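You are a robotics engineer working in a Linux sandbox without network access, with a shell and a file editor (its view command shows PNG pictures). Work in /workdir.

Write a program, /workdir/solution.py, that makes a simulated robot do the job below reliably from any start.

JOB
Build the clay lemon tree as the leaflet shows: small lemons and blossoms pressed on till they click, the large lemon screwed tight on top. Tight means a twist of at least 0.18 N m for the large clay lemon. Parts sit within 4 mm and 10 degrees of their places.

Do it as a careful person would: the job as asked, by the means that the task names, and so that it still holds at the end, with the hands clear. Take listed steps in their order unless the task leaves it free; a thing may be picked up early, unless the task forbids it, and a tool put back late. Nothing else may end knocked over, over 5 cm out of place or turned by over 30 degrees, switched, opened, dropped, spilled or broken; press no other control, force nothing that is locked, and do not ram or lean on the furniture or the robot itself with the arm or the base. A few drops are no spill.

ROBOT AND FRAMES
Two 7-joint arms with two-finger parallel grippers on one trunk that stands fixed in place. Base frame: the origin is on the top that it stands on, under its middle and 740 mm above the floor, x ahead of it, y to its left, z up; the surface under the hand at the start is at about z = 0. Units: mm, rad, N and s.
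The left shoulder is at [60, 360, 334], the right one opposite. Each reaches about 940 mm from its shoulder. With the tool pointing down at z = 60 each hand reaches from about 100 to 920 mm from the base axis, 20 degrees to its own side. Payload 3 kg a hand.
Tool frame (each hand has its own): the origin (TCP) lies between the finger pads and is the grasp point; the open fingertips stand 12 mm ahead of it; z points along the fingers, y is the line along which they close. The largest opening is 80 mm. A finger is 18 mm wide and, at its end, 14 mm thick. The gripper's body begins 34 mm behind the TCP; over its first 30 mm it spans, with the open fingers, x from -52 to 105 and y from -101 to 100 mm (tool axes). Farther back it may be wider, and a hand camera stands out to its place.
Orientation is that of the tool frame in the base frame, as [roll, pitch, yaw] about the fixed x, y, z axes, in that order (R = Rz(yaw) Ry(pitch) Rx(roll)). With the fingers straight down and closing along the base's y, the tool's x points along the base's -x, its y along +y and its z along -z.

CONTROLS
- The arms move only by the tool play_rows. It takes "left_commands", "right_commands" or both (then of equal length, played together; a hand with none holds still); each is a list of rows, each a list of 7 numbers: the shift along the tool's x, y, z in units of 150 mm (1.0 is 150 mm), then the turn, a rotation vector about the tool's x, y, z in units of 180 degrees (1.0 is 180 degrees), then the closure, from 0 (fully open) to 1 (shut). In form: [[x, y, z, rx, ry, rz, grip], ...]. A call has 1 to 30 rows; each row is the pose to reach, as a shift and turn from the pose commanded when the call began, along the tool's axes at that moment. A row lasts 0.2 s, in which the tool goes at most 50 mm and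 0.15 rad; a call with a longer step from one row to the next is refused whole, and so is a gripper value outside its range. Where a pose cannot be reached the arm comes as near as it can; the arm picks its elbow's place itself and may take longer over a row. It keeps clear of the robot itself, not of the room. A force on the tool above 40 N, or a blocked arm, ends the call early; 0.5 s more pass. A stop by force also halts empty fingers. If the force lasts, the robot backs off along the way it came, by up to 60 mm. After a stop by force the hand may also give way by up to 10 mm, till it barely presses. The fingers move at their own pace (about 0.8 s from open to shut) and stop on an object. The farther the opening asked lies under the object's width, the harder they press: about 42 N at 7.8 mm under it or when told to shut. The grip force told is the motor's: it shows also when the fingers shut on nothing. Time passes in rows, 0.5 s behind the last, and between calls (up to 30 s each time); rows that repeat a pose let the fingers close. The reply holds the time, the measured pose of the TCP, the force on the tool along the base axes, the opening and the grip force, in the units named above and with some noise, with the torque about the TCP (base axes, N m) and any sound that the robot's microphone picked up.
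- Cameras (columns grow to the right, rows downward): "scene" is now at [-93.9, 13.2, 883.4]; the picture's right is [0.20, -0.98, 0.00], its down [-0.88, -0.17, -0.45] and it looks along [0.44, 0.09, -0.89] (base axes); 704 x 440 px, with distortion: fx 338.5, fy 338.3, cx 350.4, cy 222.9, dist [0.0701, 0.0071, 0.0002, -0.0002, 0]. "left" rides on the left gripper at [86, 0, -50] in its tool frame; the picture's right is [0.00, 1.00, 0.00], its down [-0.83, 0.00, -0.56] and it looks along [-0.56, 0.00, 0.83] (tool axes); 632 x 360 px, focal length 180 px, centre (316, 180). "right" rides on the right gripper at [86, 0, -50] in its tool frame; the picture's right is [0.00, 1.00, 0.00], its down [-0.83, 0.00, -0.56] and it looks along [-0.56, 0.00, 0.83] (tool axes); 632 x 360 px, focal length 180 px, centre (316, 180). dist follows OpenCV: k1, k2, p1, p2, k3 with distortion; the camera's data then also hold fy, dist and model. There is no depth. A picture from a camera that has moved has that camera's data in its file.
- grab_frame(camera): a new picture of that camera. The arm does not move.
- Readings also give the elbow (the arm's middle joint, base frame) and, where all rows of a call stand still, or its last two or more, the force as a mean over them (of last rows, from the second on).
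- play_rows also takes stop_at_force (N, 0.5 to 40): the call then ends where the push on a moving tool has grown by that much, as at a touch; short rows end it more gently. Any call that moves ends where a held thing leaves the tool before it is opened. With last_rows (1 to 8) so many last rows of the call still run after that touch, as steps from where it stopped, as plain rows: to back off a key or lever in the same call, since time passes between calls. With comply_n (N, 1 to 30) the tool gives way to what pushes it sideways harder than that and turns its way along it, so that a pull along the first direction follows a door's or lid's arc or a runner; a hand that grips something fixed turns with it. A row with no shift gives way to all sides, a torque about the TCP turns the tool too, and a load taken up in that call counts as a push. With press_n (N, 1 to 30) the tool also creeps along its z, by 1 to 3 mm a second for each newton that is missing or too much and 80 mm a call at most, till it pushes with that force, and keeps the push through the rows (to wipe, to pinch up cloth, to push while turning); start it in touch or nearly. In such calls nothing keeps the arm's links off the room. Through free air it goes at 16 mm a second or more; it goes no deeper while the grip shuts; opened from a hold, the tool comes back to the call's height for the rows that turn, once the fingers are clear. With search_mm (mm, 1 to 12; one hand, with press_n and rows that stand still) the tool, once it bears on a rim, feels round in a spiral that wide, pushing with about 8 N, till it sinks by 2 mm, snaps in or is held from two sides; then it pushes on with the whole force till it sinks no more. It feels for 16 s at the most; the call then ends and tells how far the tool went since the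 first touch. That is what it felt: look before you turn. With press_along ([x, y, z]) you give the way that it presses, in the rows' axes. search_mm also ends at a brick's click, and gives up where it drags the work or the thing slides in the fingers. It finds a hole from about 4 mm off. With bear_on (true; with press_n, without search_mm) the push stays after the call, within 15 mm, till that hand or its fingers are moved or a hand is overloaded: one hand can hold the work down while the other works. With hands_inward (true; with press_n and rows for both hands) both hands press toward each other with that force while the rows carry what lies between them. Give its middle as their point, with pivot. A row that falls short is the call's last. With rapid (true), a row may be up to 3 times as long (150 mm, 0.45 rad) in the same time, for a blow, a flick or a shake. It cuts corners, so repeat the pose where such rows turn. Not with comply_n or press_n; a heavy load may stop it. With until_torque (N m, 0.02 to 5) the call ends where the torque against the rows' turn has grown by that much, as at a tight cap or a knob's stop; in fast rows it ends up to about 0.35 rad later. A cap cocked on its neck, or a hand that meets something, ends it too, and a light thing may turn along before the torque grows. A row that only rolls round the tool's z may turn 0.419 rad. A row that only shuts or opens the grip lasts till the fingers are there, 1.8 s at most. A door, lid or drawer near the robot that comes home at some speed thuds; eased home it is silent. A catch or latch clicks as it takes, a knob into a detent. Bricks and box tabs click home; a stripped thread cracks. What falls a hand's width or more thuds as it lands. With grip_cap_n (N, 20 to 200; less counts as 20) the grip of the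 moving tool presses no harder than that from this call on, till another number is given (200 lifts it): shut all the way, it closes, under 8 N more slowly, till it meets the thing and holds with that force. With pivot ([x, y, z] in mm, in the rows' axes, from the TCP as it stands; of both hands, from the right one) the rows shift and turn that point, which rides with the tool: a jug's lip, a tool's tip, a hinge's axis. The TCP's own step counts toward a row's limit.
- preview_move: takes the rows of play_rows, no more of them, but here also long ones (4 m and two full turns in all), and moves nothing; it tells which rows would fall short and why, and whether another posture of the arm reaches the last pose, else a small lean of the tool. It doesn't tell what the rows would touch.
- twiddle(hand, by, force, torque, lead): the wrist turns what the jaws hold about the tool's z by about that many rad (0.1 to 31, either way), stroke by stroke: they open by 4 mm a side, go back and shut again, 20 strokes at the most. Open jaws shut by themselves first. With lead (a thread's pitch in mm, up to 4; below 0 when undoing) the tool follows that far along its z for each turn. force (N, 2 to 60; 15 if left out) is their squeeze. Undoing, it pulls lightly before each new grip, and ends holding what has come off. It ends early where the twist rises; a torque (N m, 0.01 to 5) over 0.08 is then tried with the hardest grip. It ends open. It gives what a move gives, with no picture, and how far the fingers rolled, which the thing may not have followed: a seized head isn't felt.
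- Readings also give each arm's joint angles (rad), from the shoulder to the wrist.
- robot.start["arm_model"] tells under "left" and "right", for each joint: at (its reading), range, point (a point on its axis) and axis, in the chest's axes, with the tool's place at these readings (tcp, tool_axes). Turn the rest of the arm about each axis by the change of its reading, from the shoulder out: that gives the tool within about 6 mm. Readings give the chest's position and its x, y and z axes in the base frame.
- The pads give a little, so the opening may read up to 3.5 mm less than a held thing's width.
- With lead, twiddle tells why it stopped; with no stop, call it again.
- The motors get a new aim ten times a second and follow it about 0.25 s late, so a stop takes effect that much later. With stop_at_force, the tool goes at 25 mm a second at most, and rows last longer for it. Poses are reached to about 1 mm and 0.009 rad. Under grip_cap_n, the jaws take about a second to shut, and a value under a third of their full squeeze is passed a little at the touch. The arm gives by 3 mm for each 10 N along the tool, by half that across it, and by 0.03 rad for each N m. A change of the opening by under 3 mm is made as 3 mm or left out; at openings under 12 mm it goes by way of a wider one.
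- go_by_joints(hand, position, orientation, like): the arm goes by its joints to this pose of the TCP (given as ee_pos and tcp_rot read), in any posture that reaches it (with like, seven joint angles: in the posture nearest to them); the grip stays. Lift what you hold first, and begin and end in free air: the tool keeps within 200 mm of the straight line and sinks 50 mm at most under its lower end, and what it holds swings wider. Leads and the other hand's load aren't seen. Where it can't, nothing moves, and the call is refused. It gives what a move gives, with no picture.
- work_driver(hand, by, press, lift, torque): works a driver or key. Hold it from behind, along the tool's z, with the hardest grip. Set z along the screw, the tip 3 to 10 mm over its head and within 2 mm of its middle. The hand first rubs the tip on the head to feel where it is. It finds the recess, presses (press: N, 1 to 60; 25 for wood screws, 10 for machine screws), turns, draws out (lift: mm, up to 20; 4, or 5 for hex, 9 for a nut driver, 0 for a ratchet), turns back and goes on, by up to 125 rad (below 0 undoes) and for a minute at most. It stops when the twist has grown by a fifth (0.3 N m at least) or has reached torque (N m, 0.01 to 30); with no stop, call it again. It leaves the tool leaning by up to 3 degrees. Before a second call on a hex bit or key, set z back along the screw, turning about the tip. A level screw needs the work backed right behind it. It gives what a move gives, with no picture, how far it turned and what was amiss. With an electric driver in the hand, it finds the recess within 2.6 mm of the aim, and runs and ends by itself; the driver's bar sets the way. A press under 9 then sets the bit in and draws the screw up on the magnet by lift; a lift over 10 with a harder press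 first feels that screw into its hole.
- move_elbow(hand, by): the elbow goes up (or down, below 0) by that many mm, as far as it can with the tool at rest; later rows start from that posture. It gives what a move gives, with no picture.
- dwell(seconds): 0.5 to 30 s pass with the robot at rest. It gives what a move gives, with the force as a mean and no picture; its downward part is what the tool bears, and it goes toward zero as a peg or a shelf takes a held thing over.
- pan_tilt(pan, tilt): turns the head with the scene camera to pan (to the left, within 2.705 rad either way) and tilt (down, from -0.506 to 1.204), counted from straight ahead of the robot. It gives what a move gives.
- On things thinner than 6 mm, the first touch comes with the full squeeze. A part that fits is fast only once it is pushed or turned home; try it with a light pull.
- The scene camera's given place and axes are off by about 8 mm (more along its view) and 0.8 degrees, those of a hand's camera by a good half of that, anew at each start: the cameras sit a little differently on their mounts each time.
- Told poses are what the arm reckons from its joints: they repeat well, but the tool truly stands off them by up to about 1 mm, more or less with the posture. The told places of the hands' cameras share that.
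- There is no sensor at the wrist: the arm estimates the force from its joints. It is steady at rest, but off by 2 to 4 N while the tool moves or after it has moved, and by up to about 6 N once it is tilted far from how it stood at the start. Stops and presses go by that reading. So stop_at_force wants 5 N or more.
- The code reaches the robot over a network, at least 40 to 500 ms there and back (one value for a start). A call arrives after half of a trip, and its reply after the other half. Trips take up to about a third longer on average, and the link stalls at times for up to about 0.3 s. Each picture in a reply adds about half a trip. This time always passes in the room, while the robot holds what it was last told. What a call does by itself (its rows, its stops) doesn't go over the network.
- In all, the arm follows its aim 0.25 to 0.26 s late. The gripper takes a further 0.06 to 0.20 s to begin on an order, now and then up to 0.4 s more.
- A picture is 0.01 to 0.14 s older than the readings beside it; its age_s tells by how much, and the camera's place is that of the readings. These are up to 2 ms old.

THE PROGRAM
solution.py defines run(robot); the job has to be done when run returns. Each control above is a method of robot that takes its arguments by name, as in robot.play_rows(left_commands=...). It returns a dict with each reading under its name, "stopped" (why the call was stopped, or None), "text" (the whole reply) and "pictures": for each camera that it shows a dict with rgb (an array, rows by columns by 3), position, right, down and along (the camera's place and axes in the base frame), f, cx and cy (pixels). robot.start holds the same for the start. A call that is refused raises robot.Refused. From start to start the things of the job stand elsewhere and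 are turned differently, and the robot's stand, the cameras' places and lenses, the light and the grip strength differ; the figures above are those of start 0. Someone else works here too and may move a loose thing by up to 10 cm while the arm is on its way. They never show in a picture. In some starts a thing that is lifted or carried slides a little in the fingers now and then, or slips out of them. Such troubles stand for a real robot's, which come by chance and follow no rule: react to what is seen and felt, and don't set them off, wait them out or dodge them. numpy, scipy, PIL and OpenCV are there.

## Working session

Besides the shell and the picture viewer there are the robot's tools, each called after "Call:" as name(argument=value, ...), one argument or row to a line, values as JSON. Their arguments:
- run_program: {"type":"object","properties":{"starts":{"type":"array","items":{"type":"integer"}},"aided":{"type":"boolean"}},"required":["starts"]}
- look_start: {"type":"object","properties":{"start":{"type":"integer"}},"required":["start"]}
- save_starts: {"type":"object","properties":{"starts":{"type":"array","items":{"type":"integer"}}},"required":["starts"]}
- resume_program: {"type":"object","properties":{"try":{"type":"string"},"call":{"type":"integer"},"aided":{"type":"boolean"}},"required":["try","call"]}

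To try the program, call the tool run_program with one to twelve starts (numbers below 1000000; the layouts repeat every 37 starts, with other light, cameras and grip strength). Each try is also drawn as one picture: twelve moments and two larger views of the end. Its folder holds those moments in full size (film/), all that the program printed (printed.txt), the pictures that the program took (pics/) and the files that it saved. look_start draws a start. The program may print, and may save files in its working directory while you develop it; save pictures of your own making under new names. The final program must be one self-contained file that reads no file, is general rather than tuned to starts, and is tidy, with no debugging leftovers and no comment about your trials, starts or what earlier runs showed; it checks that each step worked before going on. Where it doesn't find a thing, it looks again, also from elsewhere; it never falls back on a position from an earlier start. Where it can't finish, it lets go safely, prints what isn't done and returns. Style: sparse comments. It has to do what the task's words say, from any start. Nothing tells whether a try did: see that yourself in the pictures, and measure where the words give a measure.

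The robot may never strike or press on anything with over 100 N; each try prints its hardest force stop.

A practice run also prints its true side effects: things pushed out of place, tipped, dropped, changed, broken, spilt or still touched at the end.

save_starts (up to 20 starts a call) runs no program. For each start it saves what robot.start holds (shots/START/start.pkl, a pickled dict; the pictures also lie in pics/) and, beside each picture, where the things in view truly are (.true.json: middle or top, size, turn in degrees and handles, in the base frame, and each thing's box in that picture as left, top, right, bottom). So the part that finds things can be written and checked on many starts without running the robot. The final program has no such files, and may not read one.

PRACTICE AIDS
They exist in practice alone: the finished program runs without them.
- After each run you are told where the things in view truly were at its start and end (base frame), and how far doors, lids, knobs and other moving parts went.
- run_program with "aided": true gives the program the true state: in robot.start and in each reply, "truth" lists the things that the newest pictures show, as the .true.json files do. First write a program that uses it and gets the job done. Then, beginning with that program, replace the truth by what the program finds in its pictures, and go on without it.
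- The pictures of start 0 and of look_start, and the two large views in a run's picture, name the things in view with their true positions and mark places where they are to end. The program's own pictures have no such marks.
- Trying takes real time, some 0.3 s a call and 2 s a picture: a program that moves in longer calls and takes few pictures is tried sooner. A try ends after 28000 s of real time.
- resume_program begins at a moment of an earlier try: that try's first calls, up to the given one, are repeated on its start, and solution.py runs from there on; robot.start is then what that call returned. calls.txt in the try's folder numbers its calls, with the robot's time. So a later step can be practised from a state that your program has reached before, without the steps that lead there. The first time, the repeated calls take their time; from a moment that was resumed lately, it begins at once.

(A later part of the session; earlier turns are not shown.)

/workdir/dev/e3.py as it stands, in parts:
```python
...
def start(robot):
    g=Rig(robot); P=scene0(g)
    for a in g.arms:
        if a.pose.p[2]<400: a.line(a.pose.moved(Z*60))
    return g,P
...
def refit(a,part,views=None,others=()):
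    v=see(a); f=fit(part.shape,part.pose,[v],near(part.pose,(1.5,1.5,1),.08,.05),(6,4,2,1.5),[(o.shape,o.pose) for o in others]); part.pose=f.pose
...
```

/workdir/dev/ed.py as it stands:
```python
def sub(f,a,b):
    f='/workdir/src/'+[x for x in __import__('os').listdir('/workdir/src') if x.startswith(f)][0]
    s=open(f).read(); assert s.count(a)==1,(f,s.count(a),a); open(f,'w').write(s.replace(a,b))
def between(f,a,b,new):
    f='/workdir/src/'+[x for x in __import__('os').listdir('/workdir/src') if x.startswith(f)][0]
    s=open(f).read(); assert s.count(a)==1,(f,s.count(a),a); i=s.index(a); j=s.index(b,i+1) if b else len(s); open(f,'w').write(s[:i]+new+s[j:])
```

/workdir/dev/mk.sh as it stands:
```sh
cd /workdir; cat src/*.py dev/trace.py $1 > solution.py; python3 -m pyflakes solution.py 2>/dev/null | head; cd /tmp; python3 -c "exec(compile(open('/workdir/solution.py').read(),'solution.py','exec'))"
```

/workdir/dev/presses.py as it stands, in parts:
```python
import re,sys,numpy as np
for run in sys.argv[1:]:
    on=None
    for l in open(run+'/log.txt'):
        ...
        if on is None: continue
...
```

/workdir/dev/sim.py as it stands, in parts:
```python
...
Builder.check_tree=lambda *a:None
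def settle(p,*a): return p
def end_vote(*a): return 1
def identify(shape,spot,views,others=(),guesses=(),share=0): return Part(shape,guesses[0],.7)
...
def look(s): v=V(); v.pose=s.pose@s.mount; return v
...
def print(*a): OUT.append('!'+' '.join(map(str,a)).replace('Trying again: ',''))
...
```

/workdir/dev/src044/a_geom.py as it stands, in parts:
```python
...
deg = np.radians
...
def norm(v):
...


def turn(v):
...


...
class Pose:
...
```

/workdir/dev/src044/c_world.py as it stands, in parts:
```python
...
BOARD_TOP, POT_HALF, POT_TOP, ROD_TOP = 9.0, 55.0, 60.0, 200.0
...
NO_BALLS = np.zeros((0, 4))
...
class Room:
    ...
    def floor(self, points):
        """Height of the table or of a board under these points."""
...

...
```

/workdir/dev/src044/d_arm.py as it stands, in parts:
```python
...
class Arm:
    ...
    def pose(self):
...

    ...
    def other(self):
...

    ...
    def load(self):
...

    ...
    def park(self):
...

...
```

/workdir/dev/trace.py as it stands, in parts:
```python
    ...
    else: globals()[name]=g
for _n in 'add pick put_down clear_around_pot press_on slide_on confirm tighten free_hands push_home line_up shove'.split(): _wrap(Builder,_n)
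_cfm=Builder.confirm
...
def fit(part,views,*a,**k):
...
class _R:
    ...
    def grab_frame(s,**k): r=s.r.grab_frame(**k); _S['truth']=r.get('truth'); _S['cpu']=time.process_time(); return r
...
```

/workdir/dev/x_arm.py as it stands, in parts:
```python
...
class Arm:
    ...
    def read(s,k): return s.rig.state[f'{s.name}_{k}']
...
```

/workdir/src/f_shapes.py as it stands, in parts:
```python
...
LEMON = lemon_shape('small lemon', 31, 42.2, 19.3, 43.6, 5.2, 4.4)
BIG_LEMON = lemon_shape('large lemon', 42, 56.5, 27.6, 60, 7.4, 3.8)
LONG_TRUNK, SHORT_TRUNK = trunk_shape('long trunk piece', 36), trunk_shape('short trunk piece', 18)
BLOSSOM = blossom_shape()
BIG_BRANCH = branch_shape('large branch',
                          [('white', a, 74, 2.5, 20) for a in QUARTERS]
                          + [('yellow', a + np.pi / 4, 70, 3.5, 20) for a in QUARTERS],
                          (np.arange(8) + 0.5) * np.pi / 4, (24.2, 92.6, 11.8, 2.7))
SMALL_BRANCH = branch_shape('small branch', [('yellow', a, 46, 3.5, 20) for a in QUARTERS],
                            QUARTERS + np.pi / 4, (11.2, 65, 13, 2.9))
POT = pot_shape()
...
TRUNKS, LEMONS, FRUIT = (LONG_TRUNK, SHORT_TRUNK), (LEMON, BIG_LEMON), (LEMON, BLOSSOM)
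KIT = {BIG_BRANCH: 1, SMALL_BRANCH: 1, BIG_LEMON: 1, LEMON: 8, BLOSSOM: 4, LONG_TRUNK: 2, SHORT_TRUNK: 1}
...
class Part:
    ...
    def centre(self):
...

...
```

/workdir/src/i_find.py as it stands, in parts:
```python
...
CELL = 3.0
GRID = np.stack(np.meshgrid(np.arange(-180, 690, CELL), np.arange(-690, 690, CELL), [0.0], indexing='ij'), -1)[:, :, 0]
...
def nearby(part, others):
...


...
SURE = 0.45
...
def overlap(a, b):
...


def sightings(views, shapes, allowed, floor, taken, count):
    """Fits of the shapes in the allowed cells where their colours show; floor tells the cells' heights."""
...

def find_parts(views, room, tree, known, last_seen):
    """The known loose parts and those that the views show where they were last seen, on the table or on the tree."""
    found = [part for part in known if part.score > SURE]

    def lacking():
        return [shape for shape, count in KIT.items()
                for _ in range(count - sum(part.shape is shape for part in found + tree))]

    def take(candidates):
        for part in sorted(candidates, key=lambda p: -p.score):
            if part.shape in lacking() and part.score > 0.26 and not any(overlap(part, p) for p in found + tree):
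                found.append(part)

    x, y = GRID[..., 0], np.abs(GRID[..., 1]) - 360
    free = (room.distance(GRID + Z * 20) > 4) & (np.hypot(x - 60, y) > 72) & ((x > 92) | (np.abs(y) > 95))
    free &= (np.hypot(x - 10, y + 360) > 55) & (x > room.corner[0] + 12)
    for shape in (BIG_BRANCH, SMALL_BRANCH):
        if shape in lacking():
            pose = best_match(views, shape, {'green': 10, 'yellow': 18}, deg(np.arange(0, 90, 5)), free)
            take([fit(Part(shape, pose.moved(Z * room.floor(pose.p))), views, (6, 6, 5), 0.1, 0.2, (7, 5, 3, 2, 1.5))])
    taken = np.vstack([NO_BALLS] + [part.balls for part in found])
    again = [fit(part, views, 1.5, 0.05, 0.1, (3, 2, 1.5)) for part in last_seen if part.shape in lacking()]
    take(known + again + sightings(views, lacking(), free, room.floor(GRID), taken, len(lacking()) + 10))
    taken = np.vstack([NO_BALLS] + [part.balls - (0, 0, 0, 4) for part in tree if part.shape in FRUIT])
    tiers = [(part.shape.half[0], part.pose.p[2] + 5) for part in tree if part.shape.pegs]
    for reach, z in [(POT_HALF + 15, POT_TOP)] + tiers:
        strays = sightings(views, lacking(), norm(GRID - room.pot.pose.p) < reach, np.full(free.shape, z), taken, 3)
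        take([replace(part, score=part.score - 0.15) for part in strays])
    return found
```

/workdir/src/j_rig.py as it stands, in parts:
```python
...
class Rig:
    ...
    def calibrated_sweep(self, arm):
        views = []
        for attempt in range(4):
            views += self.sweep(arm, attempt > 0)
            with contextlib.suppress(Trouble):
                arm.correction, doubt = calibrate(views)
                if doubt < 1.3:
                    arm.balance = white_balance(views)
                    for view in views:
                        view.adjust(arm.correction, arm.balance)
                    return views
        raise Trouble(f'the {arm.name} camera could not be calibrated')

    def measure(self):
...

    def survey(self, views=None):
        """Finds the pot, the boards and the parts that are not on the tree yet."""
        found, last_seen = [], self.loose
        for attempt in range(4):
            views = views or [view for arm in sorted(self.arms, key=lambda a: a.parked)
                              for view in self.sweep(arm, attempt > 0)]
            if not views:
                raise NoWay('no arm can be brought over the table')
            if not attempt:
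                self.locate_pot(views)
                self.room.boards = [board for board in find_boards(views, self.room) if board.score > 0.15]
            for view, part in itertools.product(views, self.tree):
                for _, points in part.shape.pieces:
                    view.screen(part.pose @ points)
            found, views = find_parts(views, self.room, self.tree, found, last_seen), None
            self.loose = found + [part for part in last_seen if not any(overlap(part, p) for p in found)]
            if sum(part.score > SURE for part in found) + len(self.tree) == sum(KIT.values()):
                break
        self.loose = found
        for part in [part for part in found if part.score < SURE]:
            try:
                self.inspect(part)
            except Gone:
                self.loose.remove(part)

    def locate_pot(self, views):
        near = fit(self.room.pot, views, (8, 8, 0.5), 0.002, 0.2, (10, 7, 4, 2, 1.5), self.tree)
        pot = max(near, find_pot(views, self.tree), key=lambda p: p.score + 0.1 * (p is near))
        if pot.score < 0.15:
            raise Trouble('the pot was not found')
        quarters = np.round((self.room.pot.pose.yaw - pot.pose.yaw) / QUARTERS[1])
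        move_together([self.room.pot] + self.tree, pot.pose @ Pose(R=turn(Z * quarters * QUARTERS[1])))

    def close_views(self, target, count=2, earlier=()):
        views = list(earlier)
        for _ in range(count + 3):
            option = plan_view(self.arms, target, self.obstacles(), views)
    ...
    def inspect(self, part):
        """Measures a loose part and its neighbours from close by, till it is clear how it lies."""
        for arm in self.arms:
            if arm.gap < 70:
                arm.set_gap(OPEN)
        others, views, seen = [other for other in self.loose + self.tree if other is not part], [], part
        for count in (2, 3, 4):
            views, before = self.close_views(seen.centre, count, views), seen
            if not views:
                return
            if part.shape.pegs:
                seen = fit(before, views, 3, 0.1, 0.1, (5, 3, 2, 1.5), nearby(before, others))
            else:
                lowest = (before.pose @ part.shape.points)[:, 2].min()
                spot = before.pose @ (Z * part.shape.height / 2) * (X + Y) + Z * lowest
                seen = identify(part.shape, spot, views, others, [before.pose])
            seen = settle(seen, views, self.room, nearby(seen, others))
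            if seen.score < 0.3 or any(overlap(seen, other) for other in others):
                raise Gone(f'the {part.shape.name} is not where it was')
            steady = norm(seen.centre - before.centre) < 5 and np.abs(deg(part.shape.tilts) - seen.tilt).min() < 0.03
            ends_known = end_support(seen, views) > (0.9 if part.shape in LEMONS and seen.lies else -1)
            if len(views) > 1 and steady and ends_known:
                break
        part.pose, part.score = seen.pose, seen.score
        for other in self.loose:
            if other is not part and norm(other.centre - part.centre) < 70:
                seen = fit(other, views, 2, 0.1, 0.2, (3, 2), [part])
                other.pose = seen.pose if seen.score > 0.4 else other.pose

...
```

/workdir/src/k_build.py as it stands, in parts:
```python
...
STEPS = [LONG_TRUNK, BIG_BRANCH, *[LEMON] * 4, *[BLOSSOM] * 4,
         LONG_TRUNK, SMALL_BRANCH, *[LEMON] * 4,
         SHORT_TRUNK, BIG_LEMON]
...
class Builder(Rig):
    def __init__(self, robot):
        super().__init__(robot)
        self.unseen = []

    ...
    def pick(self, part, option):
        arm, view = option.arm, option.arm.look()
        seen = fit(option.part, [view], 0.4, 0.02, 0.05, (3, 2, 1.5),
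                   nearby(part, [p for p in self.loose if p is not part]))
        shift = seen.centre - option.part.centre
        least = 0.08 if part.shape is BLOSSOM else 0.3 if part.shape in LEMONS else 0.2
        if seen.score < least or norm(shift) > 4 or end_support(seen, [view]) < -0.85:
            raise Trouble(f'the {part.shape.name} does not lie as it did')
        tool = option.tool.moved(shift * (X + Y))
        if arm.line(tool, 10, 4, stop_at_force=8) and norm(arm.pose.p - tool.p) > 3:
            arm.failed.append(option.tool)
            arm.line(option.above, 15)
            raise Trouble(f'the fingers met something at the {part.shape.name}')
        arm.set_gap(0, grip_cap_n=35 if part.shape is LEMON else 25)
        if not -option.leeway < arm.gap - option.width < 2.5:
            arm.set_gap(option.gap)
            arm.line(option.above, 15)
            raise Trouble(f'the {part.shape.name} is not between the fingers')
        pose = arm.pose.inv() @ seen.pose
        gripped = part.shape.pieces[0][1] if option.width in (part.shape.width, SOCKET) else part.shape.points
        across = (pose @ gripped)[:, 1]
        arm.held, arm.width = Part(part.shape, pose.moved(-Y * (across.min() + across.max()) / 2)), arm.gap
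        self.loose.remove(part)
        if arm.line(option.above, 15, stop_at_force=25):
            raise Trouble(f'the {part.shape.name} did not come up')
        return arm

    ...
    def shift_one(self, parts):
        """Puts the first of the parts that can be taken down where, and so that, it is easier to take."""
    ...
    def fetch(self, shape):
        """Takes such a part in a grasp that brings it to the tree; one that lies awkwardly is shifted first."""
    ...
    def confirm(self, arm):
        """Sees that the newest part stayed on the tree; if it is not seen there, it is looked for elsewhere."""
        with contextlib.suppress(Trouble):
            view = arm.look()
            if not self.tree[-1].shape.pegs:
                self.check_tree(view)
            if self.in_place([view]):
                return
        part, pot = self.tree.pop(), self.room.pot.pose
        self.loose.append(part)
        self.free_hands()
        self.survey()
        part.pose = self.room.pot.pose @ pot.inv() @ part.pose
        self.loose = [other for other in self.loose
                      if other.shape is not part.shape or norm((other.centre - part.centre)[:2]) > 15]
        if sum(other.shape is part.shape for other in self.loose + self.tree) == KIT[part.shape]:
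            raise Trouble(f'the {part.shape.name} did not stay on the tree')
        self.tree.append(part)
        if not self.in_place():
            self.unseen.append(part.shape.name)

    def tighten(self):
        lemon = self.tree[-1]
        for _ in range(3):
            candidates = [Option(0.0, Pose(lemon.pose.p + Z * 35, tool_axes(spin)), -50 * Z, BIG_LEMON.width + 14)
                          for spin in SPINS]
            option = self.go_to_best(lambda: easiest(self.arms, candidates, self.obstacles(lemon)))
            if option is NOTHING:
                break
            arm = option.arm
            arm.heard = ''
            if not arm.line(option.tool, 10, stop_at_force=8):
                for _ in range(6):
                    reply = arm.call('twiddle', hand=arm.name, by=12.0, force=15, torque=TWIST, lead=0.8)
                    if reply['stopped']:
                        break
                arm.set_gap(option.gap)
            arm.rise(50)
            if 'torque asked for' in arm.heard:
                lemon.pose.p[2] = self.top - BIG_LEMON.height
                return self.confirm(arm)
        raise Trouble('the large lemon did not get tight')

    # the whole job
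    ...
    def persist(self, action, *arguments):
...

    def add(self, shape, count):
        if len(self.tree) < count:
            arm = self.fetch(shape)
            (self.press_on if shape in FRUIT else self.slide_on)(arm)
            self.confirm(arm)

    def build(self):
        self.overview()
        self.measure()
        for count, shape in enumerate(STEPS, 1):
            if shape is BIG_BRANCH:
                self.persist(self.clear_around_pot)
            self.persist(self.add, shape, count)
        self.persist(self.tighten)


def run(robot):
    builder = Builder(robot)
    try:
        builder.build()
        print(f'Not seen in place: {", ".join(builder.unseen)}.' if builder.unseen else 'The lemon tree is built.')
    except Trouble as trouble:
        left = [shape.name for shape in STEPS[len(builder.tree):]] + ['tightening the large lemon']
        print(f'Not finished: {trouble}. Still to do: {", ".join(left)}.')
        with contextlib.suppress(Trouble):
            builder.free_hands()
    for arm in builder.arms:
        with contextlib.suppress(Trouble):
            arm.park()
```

```bash
cd /workdir; cat > /tmp/e.py <<'EOF'
exec(open('/workdir/dev/ed.py').read())
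sub('i_','''def settle(''','''def refit(part, views, others):
    """The best fit about the place where the part is believed to be."""
    if part.shape.pegs:
        return fit(part, views, 3, 0.1, 0.1, (5, 3, 2, 1.5), nearby(part, others))
    spot = part.pose @ (Z * part.shape.height / 2) * (X + Y) + Z * (part.pose @ part.shape.points)[:, 2].min()
    return identify(part.shape, spot, views, others, [part.pose])


def settle(''')
between('i_','''def find_parts(''','''    x, y = GRID[..., 0], np.abs''','''def lacking(parts):
    return [shape for shape, count in KIT.items() for _ in range(count - sum(part.shape is shape for part in parts))]


def find_parts(views, room, tree, known, last_seen):
    """The known loose parts and those that the views show where they were last seen or on the table."""
    found = [part for part in known if part.score > SURE]

    def take(candidates):
        for part in sorted(candidates, key=lambda p: -p.score):
            apart = not any(overlap(part, other) for other in found + tree)
            if part.shape in lacking(found + tree) and part.score > 0.26 and apart:
                found.append(part)

''')
sub('i_','if shape in lacking():','if shape in lacking(found + tree):')
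between('i_','''    taken = np.vstack([NO_BALLS] + [part.balls for part in found])''','','''    taken, wanted = np.vstack([NO_BALLS] + [part.balls for part in found]), lacking(found + tree)
    again = [fit(part, views, 1.5, 0.05, 0.1, (3, 2, 1.5)) for part in last_seen if part.shape in wanted]
    take(known + again + sightings(views, wanted, free, room.floor(GRID), taken, len(wanted) + 10))
    return found


def find_stray(shape, views, pot, tree):
    """The best fit of the shape among all the spots of the pot and the tree on which it may have come to rest."""
    parts, radius, step = tree + [pot], 0.35 * shape.width, round(shape.width / 2 / CELL)
    cover, spots = np.vstack([part.balls for part in parts]), GRID[::step, ::step].reshape(-1, 3)
    spots = spots[norm(spots - pot.pose.p) < BIG_BRANCH.half[0]]
    rise = (cover[:, 3] + radius) ** 2 - norm(spots[:, None, :2] - cover[:, :2]) ** 2
    tops = np.where(rise > 0, cover[:, 2] + np.sqrt(np.abs(rise)) - radius, POT_TOP).max(1)
    rough = sorted((identify(shape, spot, views, parts) for spot in spots + Z * tops[:, None]), key=lambda p: -p.score)
    return max((refit(part, views, parts) for part in rough[:8]), key=lambda p: p.score)
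''')
between('j_','''            if part.shape.pegs:
                seen = fit(before''','''            seen = settle(''','''            seen = refit(before, views, others)
''')
sub('j_','''                self.loose.remove(part)
''','''                self.loose.remove(part)
        self.search_tree()

    def search_tree(self):
        """Looks on the tree for the small parts that were not found on the table."""
        for shape in lacking(self.loose + self.tree):
            if not shape.pegs:
                top = max([POT_TOP] + [part.centre[2] for part in self.tree if part.shape.pegs])
                views = self.close_views(self.room.pot.pose.p + Z * top, 5)
                stray = find_stray(shape, views, self.room.pot, self.tree)
                if stray.score > 0.37 and not any(overlap(stray, other) for other in self.loose + self.tree):
                    self.loose.append(stray)
''')
sub('k_','''                   nearby(part, [p for p in self.loose if p is not part]))''','''                   nearby(part, [p for p in self.loose + self.tree if p is not part]))''')
sub('k_','self.unseen = []','self.unseen = set()')
sub('k_','''        with contextlib.suppress(Trouble):
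            view = arm.look()
            if not self.tree[-1]''','''        self.unseen.discard(self.tree[-1])
        with contextlib.suppress(Trouble):
            view = arm.look()
            if not self.tree[-1]''')
sub('k_','''        self.loose = [other for other in self.loose
                      if other.shape is not part.shape or norm((other.centre - part.centre)[:2]) > 15]
        if sum(other.shape is part.shape for other in self.loose + self.tree) == KIT[part.shape]:''','''        self.loose = [other for other in self.loose
                      if other.shape is not part.shape or other.lies or norm((other.centre - part.centre)[:2]) > 10]
        if part.shape not in lacking(self.loose + self.tree):''')
sub('k_','self.unseen.append(part.shape.name)','self.unseen.add(part)')
sub('k_','''                return self.confirm(arm)
''','''                return self.confirm(arm)
            self.confirm(arm)
''')
between('k_','''    def add(self, shape, count):''','''    def build''','''    def add(self, shape, count):
        self.shift_one([part for part in self.loose if part.centre[2] > POT_TOP])
        if len(self.tree) < count:
            arm = self.fetch(shape)
            (self.press_on if shape in FRUIT else self.slide_on)(arm)
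            self.confirm(arm)
        if shape is BIG_LEMON:
            self.tighten()

''')
sub('k_','''        self.persist(self.tighten)
''','')
sub('k_','''        print(f'Not seen in place: {", ".join(builder.unseen)}.' if builder.unseen else 'The lemon tree is built.')''','''        unseen = ', '.join(part.shape.name for part in builder.unseen)
        print(f'Not seen in place: {unseen}.' if unseen else 'The lemon tree is built.')''')
EOF
python3 /tmp/e.py; awk 'length>120{print FILENAME": "FNR}' src/*.py
cat > dev/x_stray.py <<'EOF'

def _build(self):
    first=self.state['t']<1000
    xy,yaw,big,fruit,small=((370,58),112,-66,[],None) if first else ((319,41),116,-64,np.array([(288,107),(253,9),(351,-26),(386,72)]),-64)
    room=self.room; room.corner=np.array([-102,650,0.]); room.pot=Part(POT,Pose((*xy,0),turn(Z*deg(yaw))))
    at=lambda z,a=0:Pose((*xy,z),turn(Z*deg(a)))
    tree=[Part(LONG_TRUNK,at(60)),Part(BIG_BRANCH,at(96,big))]; b=tree[1]
    for i,(c,s) in enumerate(BIG_BRANCH.pegs):
        if c=='yellow' or any(norm((b.pose@s)[:2]-f[:2])<15 for f in fruit): tree.append(Part(LEMON if c=='yellow' else BLOSSOM,Pose(b.pose@s),seat=(b,i)))
    if small is not None:
        tree+=[Part(LONG_TRUNK,at(114)),Part(SMALL_BRANCH,at(150,small))]; b=tree[-1]
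        tree+=[Part(LEMON,Pose(b.pose@s),seat=(b,i)) for i,(c,s) in enumerate(SMALL_BRANCH.pegs)]+[Part(SHORT_TRUNK,at(168))]
    self.tree=tree
    for arm in self.arms:
        if not arm.parked: arm.rise(70); arm.park()
    self.measure()
    for count,shape in list(enumerate(STEPS,1))[len(tree):][:4]: self.persist(self.add,shape,count)
Builder.build=_build
EOF
sed -i "s/^for _n in 'add pick put_down/_wrap(Rig,'search_tree'); _wrap(None,'find_stray',True)\nfor _n in 'add pick put_down/" dev/trace.py
sh dev/mk.sh dev/x_stray.py; sed -n '326,336p' runs/044_start304/calls.txt | tr '\n' ';'; grep -n "def \|Builder\.\|Rig\." dev/sim.py | head -30
```

```text
326 632.4 s play_rows;327 634.8 s play_rows;328 637.3 s play_rows;329 639.7 s play_rows;330 642.2 s play_rows;331 643.5 s play_rows;332 645.6 s play_rows;333 647.2 s play_rows;334 651.1 s go_by_joints;335 654.9 s go_by_joints;336 655.9 s play_rows;5:def layout(n):
29:def fit(part,*a,**k): return replace(part,score=.7)
30:Builder.check_tree=lambda *a:None
31:def settle(p,*a): return p
32:def end_vote(*a): return 1
33:def identify(shape,spot,views,others=(),guesses=(),share=0): return Part(shape,guesses[0],.7)
35:def look(s): v=V(); v.pose=s.pose@s.mount; return v
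38:_pick=Builder.pick
39:def pick(s,part,o):
42:Builder.pick=pick
43:_pd=Builder.put_down
44:def pd(s,a):
48:Builder.put_down=pd
50:def sg(s,g,**k): r=_sg(s,g,**k); s.rig.state[s.name+'_finger_gap']=s.rig.robot.st[s.name+'_finger_gap']=g or s.rig.robot.width; return r
53:    def play_rows(s,**k):
57:    def twiddle(s,**k): return dict(s.st,stopped='x',text='torque asked for')
58:def make(n):
60:    def overview():
64:def print(*a): OUT.append('!'+' '.join(map(str,a)).replace('Trying again: ',''))
```

Call:
resume_program(
  try="044_start304",
  call=333,
  aided=true,
)

```text
start 304: the program ran to its end; ended at 647 s after 0 calls; force stops 0; side effects: tree lemon high0 is still touched; picture: runs/045_start304/film.png
truly, at the start (base frame, mm): majolica pot middle [369.0, 59.0, 100.0], turned 112.0 degrees; long trunk piece middle [216.0, 390.0, 27.0], turned -90.0 degrees; long trunk piece middle [274.0, 417.0, 27.0], turned 17.0 degrees; short trunk piece middle [222.0, 305.0, 18.0], turned -7.0 degrees; large leafy branch middle [368.0, 303.0, 19.0], turned -90.0 degrees; small leafy branch middle [437.0, -292.0, 19.0], turned 47.0 degrees; small clay lemon middle [266.0, -112.0, 31.0], turned -89.0 degrees; small clay lemon middle [185.0, -155.0, 25.0], turned -61.0 degrees; small clay lemon middle [437.0, -161.0, 25.0], turned 16.0 degrees; small clay lemon middle [228.0, -277.0, 24.0], turned 163.0 degrees; white clay blossom middle [167.0, -94.0, 10.0], turned -42.0 degrees; white clay blossom middle [214.0, -210.0, 20.0], turned 162.0 degrees; white clay blossom middle [324.0, -308.0, 20.0], turned -157.0 degrees; white clay blossom middle [198.0, -294.0, 20.0], turned 119.0 degrees; small clay lemon middle [324.0, -111.0,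 31.0], turned -89.0 degrees; small clay lemon middle [325.0, -169.0, 31.0], turned -89.0 degrees
truly, at the end (base frame, mm): majolica pot middle [369.0, 58.0, 100.0], turned 112.0 degrees; long trunk piece middle [216.0, 390.0, 27.0], turned -90.0 degrees; long trunk piece middle [369.0, 58.0, 78.0], turned -7.0 degrees; short trunk piece middle [222.0, 305.0, 18.0], turned -7.0 degrees; large leafy branch middle [369.0, 58.0, 106.0], turned -59.0 degrees; small leafy branch middle [437.0, -292.0, 19.0], turned 47.0 degrees; small clay lemon middle [386.0, 126.0, 127.0], turned -64.0 degrees; small clay lemon middle [185.0, -155.0, 25.0], turned -61.0 degrees; small clay lemon middle [302.0, 75.0, 127.0], turned 100.0 degrees; small clay lemon middle [228.0, -277.0, 24.0], turned 163.0 degrees; white clay blossom middle [167.0, -94.0, 10.0], turned -42.0 degrees; white clay blossom middle [214.0, -210.0, 20.0], turned 162.0 degrees; white clay blossom middle [324.0, -308.0, 20.0], turned -157.0 degrees; white clay blossom middle [397.0, 21.0, 111.0], turned 112.0 degrees; small clay lemon middle [437.0, 41.0, 127.0], turned -155.0 degrees; small clay lemon middle [353.0, -10.0, 127.0], turned -95.0 degrees
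Traceback (most recent call last):
  File "solution.py", line 2233, in run
    try: _run(robot)
         ~~~~^^^^^^^
  File "solution.py", line 2112, in run
    builder = Builder(robot)
  File "solution.py", line 1712, in __init__
    super().__init__(robot)
    ~~~~~~~~~~~~~~~~^^^^^^^
  File "solution.py", line 1521, in __init__
    self.arms = [Arm(self, 'left'), Arm(self, 'right')]
                 ~~~^^^^^^^^^^^^^^
  File "solution.py", line 382, in __init__
    self.mount = self.pose.inv() @ View(start['pictures'][name]).told
                                        ~~~~~~~~~~~~~~~~~^^^^^^
KeyError: 'left'

real 666 cpu 1 calls 0 looks 0 []
```

Call:
resume_program(
  try="044_start188",
  call=703,
  aided=true,
)

```text
start 188: the program ran to its end; ended at 1262 s after 0 calls; force stops 0; side effects: none; picture: runs/046_start188/film.png
truly, at the start (base frame, mm): majolica pot middle [319.0, 41.0, 100.0], turned 116.0 degrees; long trunk piece middle [243.0, 271.0, 27.0], turned -141.0 degrees; long trunk piece middle [255.0, 383.0, 27.0], turned 16.0 degrees; short trunk piece middle [324.0, 460.0, 9.0], turned -66.0 degrees; large leafy branch middle [368.0, 303.0, 19.0], turned -90.0 degrees; small leafy branch middle [384.0, -292.0, 19.0], turned -64.0 degrees; small clay lemon middle [270.0, -120.0, 31.0], turned -90.0 degrees; small clay lemon middle [198.0, -126.0, 25.0], turned 80.0 degrees; small clay lemon middle [265.0, -207.0, 25.0], turned 155.0 degrees; small clay lemon middle [270.0, -294.0, 31.0], turned -90.0 degrees; white clay blossom middle [203.0, -61.0, 10.0], turned 42.0 degrees; white clay blossom middle [187.0, -189.0, 20.0], turned 176.0 degrees; white clay blossom middle [212.0, -236.0, 20.0], turned -90.0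 degrees; white clay blossom middle [212.0, -294.0, 20.0], turned -90.0 degrees; small clay lemon middle [328.0, -120.0, 31.0], turned -90.0 degrees; small clay lemon middle [436.0, -179.0, 25.0], turned -115.0 degrees
truly, at the end (base frame, mm): majolica pot middle [319.0, 41.0, 100.0], turned 116.0 degrees; short trunk piece middle [319.0, 40.0, 177.0], turned -48.0 degrees; large leafy branch middle [319.0, 41.0, 106.0], turned -61.0 degrees; small leafy branch middle [319.0, 40.0, 160.0], turned -63.0 degrees; small clay lemon middle [300.0, -26.0, 127.0], turned -103.0 degrees; small clay lemon middle [278.0, 19.0, 181.0], turned -113.0 degrees; small clay lemon middle [298.0, 81.0, 181.0], turned 61.0 degrees; small clay lemon middle [387.0, 22.0, 127.0], turned -146.0 degrees; white clay blossom middle [283.0, 105.0, 115.0], turned -129.0 degrees; white clay blossom middle [255.0, 5.0, 116.0], turned 69.0 degrees; white clay blossom middle [355.0, -24.0, 116.0], turned -101.0 degrees; small clay lemon middle [252.0, 60.0, 127.0], turned -177.0 degrees; small clay lemon middle [360.0, 62.0, 181.0], turned 31.0 degrees; small clay lemon middle [338.0, 108.0, 127.0], turned -131.0 degrees; small clay lemon middle [340.0, 0.0, 181.0], turned -14.0 degrees; large clay lemon middle [276.0, 256.0, 30.0], turned 123.0 degrees
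Traceback (most recent call last):
  File "solution.py", line 2233, in run
    try: _run(robot)
         ~~~~^^^^^^^
  File "solution.py", line 2112, in run
    builder = Builder(robot)
  File "solution.py", line 1712, in __init__
    super().__init__(robot)
    ~~~~~~~~~~~~~~~~^^^^^^^
  File "solution.py", line 1521, in __init__
    self.arms = [Arm(self, 'left'), Arm(self, 'right')]
                 ~~~^^^^^^^^^^^^^^
  File "solution.py", line 382, in __init__
    self.mount = self.pose.inv() @ View(start['pictures'][name]).told
                                        ~~~~~~~~~~~~~~~~~^^^^^^
KeyError: 'left'

real 1248 cpu 1 calls 0 looks 0 []
```

```bash
cd /workdir; cat >> dev/x_stray.py <<'EOF'
_run2=run
def run(robot):
    robot.start['pictures']={h:robot.grab_frame(camera=h)['pictures'][h] for h in('left','right')}
    robot.start.setdefault('arm_model',ARM_MODEL)
    _run2(robot)
EOF
python3 - <<'EOF' >> dev/x_stray.py
import pickle,json,numpy as np
print('ARM_MODEL=',json.dumps(pickle.load(open('/workdir/shots/0/start.pkl','rb'))['arm_model'],default=lambda a:np.asarray(a).tolist()))
EOF
sed -i 's/(370,58),112,-66/(369,58),112,-63/' dev/x_stray.py; sh dev/mk.sh dev/x_stray.py
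```

```text
Traceback (most recent call last):
  File "<string>", line 1, in <module>
    exec(compile(open('/workdir/solution.py').read(),'solution.py','exec'))
    ~~~~^^^^^^^^^^^^^^^^^^^^^^^^^^^^^^^^^^^^^^^^^^^^^^^^^^^^^^^^^^^^^^^^^^^
  File "solution.py", line 2259, in <module>
    ARM_MODEL= {"left": {"at": [0.56706, -0.08971, 0.06964, 2.07171, 0.00681, 1.1596, 0.63355], "range": [[-2.86234, 2.86234], [-1.72788, 1.72788], [-2.86234, 2.86234], [0.10472, 3.03687], [-2.86234, 2.86234], [-0.57596, 3.12414], [-3.64774, 2.07694]], "point": [[60.0, 360.0, 0.0], [60.0, 360.0, 0.0], [36.1, 375.2, 314.8], [102.2, 326.3, 322.1], [412.1, 97.9, 244.2], [412.1, 97.9, 244.2], [483.0, 45.8, 137.2]], "axis": [[0.0, 0.0, -1.0], [0.5372, 0.8435, 0.0], [0.0756, -0.0481, -0.996], [0.5943, 0.8042, 0.0062], [-0.7386, 0.5427, 0.3998], [0.5921, 0.8058, 0.0], [0.0001, -0.0001, 1.0]], "slides": [false, false, false, false, false, false, false], "tcp": [482.9, 45.9, 37.2], "tool_axes": [[-1.0, 0.0002, 0.0001], [0.0002, 1.0, 0.0001], [-0.0001, 0.0001, -1.0]]}, "right": {"at": [0.00576, -0.22951, 0.07034, 2.33787, 0.0185, 1.03254, 0.06475], "range": [[-2.86234, 2.86234], [-1.72788, 1.72788], [-2.86234, 2.86234], [0.10472, 3.03687], [-2.86234, 2.86234], [-0.57596, 3.12414], [-3.64774, 2.07694]], "point": [[60.0, -360.0, 0.0], [60.0, -360.0, 0.0], [-11.9, -360.4, 307.7], [68.2, -354.2, 326.5], [439.3, -328.6, 200.6], [439.3, -328.6, 200.6], [527.2, -322.9, 93.6]], "axis": [[0.0, 0.0, 1.0], [-0.0058, 1.0, 0.0], [-0.2276, -0.0013, 0.9738], [-0.0741, 0.9971, -0.016], [0.857, 0.0555, -0.5124], [-0.0647, 0.9979, 0.0], [0.0003, 0.0, -1.0]], "slides": [false, false, false, false, false, false, false], "tcp": [527.2, -322.9, -6.4], "tool_axes": [[-1.0, 0.0, -0.0003], [0.0, 1.0, 0.0], [0.0003, 0.0, -1.0]]}}
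                                                                                                                                                                                                                                                                                                                                                                                                                                                                                                                                                                                                                            ^^^^^
NameError: name 'false' is not defined. Did you mean: 'False'?
```

Call:
resume_program(
  try="044_start304",
  call=333,
  aided=true,
)

```text
start 304: the program crashed; ended at 647 s after 0 calls; force stops 0; side effects: tree lemon high0 is still touched; picture: runs/047_start304/film.png
truly, at the start (base frame, mm): majolica pot middle [369.0, 59.0, 100.0], turned 112.0 degrees; long trunk piece middle [216.0, 390.0, 27.0], turned -90.0 degrees; long trunk piece middle [274.0, 417.0, 27.0], turned 17.0 degrees; short trunk piece middle [222.0, 305.0, 18.0], turned -7.0 degrees; large leafy branch middle [368.0, 303.0, 19.0], turned -90.0 degrees; small leafy branch middle [437.0, -292.0, 19.0], turned 47.0 degrees; small clay lemon middle [266.0, -112.0, 31.0], turned -89.0 degrees; small clay lemon middle [185.0, -155.0, 25.0], turned -61.0 degrees; small clay lemon middle [437.0, -161.0, 25.0], turned 16.0 degrees; small clay lemon middle [228.0, -277.0, 24.0], turned 163.0 degrees; white clay blossom middle [167.0, -94.0, 10.0], turned -42.0 degrees; white clay blossom middle [214.0, -210.0, 20.0], turned 162.0 degrees; white clay blossom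 middle [324.0, -308.0, 20.0], turned -157.0 degrees; white clay blossom middle [198.0, -294.0, 20.0], turned 119.0 degrees; small clay lemon middle [324.0, -111.0, 31.0], turned -89.0 degrees; small clay lemon middle [325.0, -169.0, 31.0], turned -89.0 degrees
truly, at the end (base frame, mm): majolica pot middle [369.0, 58.0, 100.0], turned 112.0 degrees; long trunk piece middle [216.0, 390.0, 27.0], turned -90.0 degrees; long trunk piece middle [369.0, 58.0, 78.0], turned -7.0 degrees; short trunk piece middle [222.0, 305.0, 18.0], turned -7.0 degrees; large leafy branch middle [369.0, 58.0, 106.0], turned -59.0 degrees; small leafy branch middle [437.0, -292.0, 19.0], turned 47.0 degrees; small clay lemon middle [386.0, 126.0, 127.0], turned -64.0 degrees; small clay lemon middle [185.0, -155.0, 25.0], turned -61.0 degrees; small clay lemon middle [302.0, 75.0, 127.0], turned 100.0 degrees; small clay lemon middle [228.0, -277.0, 24.0], turned 163.0 degrees; white clay blossom middle [167.0, -94.0, 10.0], turned -42.0 degrees; white clay blossom middle [214.0, -210.0, 20.0], turned 162.0 degrees; white clay blossom middle [324.0, -308.0, 20.0], turned -157.0 degrees; white clay blossom middle [397.0, 21.0, 111.0], turned 112.0 degrees; small clay lemon middle [437.0, 41.0, 127.0], turned -155.0 degrees; small clay lemon middle [353.0, -10.0, 127.0], turned -95.0 degrees
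e 75, in <module>
          ~~~~~~~~~~~~~~^^^^^^^^^^^^^^^
  File "<frozen runpy>", line 294, in run_path
  File "<frozen runpy>", line 98, in _run_module_code
  File "<frozen runpy>", line 88, in _run_code
  File "solution.py", line 2259, in <module>
    ARM_MODEL= {"left": {"at": [0.56706, -0.08971, 0.06964, 2.07171, 0.00681, 1.1596, 0.63355], "range": [[-2.86234, 2.86234], [-1.72788, 1.72788], [-2.86234, 2.86234], [0.10472, 3.03687], [-2.86234, 2.86234], [-0.57596, 3.12414], [-3.64774, 2.07694]], "point": [[60.0, 360.0, 0.0], [60.0, 360.0, 0.0], [36.1, 375.2, 314.8], [102.2, 326.3, 322.1], [412.1, 97.9, 244.2], [412.1, 97.9, 244.2], [483.0, 45.8, 137.2]], "axis": [[0.0, 0.0, -1.0], [0.5372, 0.8435, 0.0], [0.0756, -0.0481, -0.996], [0.5943, 0.8042, 0.0062], [-0.7386, 0.5427, 0.3998], [0.5921, 0.8058, 0.0], [0.0001, -0.0001, 1.0]], "slides": [false, false, false, false, false, false, false], "tcp": [482.9, 45.9, 37.2], "tool_axes": [[-1.0, 0.0002, 0.0001], [0.0002, 1.0, 0.0001], [-0.0001, 0.0001, -1.0]]}, "right": {"at": [0.00576, -0.22951, 0.07034, 2.33787, 0.0185, 1.03254, 0.06475], "range": [[-2.86234, 2.86234], [-1.72788, 1.72788], [-2.86234, 2.86234], [0.10472, 3.03687], [-2.86234, 2.86234], [-0.57596, 3.12414], [-3.64774, 2.07694]], "point": [[60.0, -360.0, 0.0], [60.0, -360.0, 0.0], [-11.9, -360.4, 307.7], [68.2, -354.2, 326.5], [439.3, -328.6, 200.6], [439.3, -328.6, 200.6], [527.2, -322.9, 93.6]], "axis": [[0.0, 0.0, 1.0], [-0.0058, 1.0, 0.0], [-0.2276, -0.0013, 0.9738], [-0.0741, 0.9971, -0.016], [0.857, 0.0555, -0.5124], [-0.0647, 0.9979, 0.0], [0.0003, 0.0, -1.0]], "slides": [false, false, false, false, false, false, false], "tcp": [527.2, -322.9, -6.4], "tool_axes": [[-1.0, 0.0, -0.0003], [0.0, 1.0, 0.0], [0.0003, 0.0, -1.0]]}}
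                                                                                                                                                                                                                                                                                                                                                                                                                                                                                                                                                                                                                            ^^^^^
NameError: name 'false' is not defined. Did you mean: 'False'?
```

```bash
cd /workdir; sed -i 's/false/False/g' dev/x_stray.py; sh dev/mk.sh dev/x_stray.py 2>&1 | cut -c1-200; echo built
```

```text
built
```

Call:
resume_program(
  try="044_start304",
  call=333,
  aided=true,
)

```text
start 304: the program ran to its end; ended at 1295 s after 328 calls; force stops 0; side effects: none; picture: runs/048_start304/film.png
truly, at the start (base frame, mm): majolica pot middle [369.0, 59.0, 100.0], turned 112.0 degrees; long trunk piece middle [216.0, 390.0, 27.0], turned -90.0 degrees; long trunk piece middle [274.0, 417.0, 27.0], turned 17.0 degrees; short trunk piece middle [222.0, 305.0, 18.0], turned -7.0 degrees; large leafy branch middle [368.0, 303.0, 19.0], turned -90.0 degrees; small leafy branch middle [437.0, -292.0, 19.0], turned 47.0 degrees; small clay lemon middle [266.0, -112.0, 31.0], turned -89.0 degrees; small clay lemon middle [185.0, -155.0, 25.0], turned -61.0 degrees; small clay lemon middle [437.0, -161.0, 25.0], turned 16.0 degrees; small clay lemon middle [228.0, -277.0, 24.0], turned 163.0 degrees; white clay blossom middle [167.0,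 -94.0, 10.0], turned -42.0 degrees; white clay blossom middle [214.0, -210.0, 20.0], turned 162.0 degrees; white clay blossom middle [324.0, -308.0, 20.0], turned -157.0 degrees; white clay blossom middle [198.0, -294.0, 20.0], turned 119.0 degrees; small clay lemon middle [324.0, -111.0, 31.0], turned -89.0 degrees; small clay lemon middle [325.0, -169.0, 31.0], turned -89.0 degrees
truly, at the end (base frame, mm): majolica pot middle [369.0, 58.0, 100.0], turned 112.0 degrees; long trunk piece middle [216.0, 390.0, 27.0], turned -90.0 degrees; long trunk piece middle [369.0, 58.0, 78.0], turned -9.0 degrees; short trunk piece middle [222.0, 305.0, 18.0], turned -7.0 degrees; large leafy branch middle [370.0, 58.0, 106.0], turned -68.0 degrees; small leafy branch middle [437.0, -292.0, 19.0], turned 47.0 degrees; small clay lemon middle [397.0, 122.0, 127.0], turned -73.0 degrees; small clay lemon middle [185.0, -155.0, 25.0], turned -61.0 degrees; small clay lemon middle [305.0, 85.0, 127.0], turned 90.0 degrees; small clay lemon middle [228.0, -277.0, 24.0], turned 163.0 degrees; white clay blossom middle [301.0, 30.0, 116.0], turned -150.0 degrees; white clay blossom middle [397.0, -11.0, 116.0], turned -105.0 degrees; white clay blossom middle [439.0, 85.0, 116.0], turned -16.0 degrees; white clay blossom middle [342.0, 127.0, 116.0], turned 11.0 degrees; small clay lemon middle [434.0, 30.0, 127.0], turned -164.0 degrees; small clay lemon middle [342.0, -6.0, 127.0], turned -104.0 degrees
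The lemon tree is built.
real 806 cpu 163 calls 326 looks 70 []
```

```bash
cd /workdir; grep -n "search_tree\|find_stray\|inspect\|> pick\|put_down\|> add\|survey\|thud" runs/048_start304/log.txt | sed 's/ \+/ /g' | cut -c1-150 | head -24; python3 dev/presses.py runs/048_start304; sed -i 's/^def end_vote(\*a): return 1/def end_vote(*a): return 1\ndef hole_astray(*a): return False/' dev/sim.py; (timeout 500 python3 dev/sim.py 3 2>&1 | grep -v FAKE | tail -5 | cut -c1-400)
```

```text
1: 45 > survey
3: 136 > inspect blossom(475.8 258.3 1.2) t53 h-1 y-18.4 s0.40
4: 144 > search_tree
5: 161 > find_stray blossom pot(368.9 58.4 0.1) t0 h30 y112.0 s0.00
6: 161 < find_stray blossom(403.7 25.7 106.7) t67 h-146 y-86.1 s0.54 57.5s
7: 161 < survey v41 (-105.0 651.0 0.0) (-153 295) pot(368.9 58.4 0.1) t0 h30 y112.0 s0.00 ['(2.8 -0.9 -5.1)', '(1.9 3.4 0.2)']
22: 161 > add blossom 7
23: 161 > inspect blossom(403.7 25.7 106.7) t67 h-146 y-86.1 s0.54
24: 178 < inspect v45 blossom(403.2 25.8 107.2) t65 h-142 y-84.7 s0.58 err(0.3 0.1 -0.6) dtilt 3
26: 182 > pick blossom(403.2 25.8 107.2) t65 h-142 y-84.7 s0.58 opt[right c21.0 (388 14 124) z(0.28 0.22 -0.93) x(-0.5 -0.8 -0.3) g44 lean42]
31: 187 > put_down right
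36: 195 > inspect blossom(213.0 -210.5 9.6) t2 h14 y36.5 s0.59
37: 205 < inspect v49 blossom(212.8 -210.4 9.0) t0 h14 y36.7 s0.51 err(1.2 0.4 0.5) dtilt -0
39: 208 > pick blossom(212.8 -210.4 9.0) t0 h14 y36.7 s0.51 opt[left c1.5 (213 -210 28) z(-0.00 -0.00 -1.00) x(0.3 1.0 -0.0) g44 lean0]
61: 225 > add blossom 8
62: 225 > inspect blossom(324.5 -307.1 9.8) t1 h162 y5.2 s0.59
63: 232 < inspect v54 blossom(323.8 -307.6 10.1) t0 h50 y5.7 s0.56 err(0.2 -0.4 -0.6) dtilt -0
65: 235 > pick blossom(323.8 -307.6 10.1) t0 h50 y5.7 s0.56 opt[left c0.8 (324 -308 29) z(-0.00 -0.00 -1.00) x(1.0 0.1 -0.0) g44 lean0]
93: 260 > add blossom 9
94: 260 > inspect blossom(359.4 299.6 10.1) t0 h1 y-165.1 s0.00
95: 270 < inspect v61 blossom(358.4 296.3 9.0) t0 h12 y45.9 s0.50 err(0.6 -0.3 0.5) dtilt -0
97: 273 > pick blossom(358.4 296.3 9.0) t0 h12 y45.9 s0.50 opt[right c0.4 (358 296 28) z(-0.00 -0.00 -1.00) x(1.0 0.2 -0.0) g44 lean-0]
121: 292 > add blossom 10
122: 292 > inspect blossom(177.2 -93.8 6.9) t73 h178 y-164.9 s0.63
048 304 blossom 7 |L0 free:2,0 p9:2,-2* 
048 304 blossom 8 |L0 free:1,1 p9:2,-1 p13:4,-4* 
048 304 blossom 9 |L0 free:0,-1 p9:1,-4 p13:2,-6* 
048 304 blossom 10 |L-60 free:1,-1 p9:1,-3* 
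3 ok 67s 464c [b63R45c8>0] [ll83R-60c8>90] st1L15c10
```

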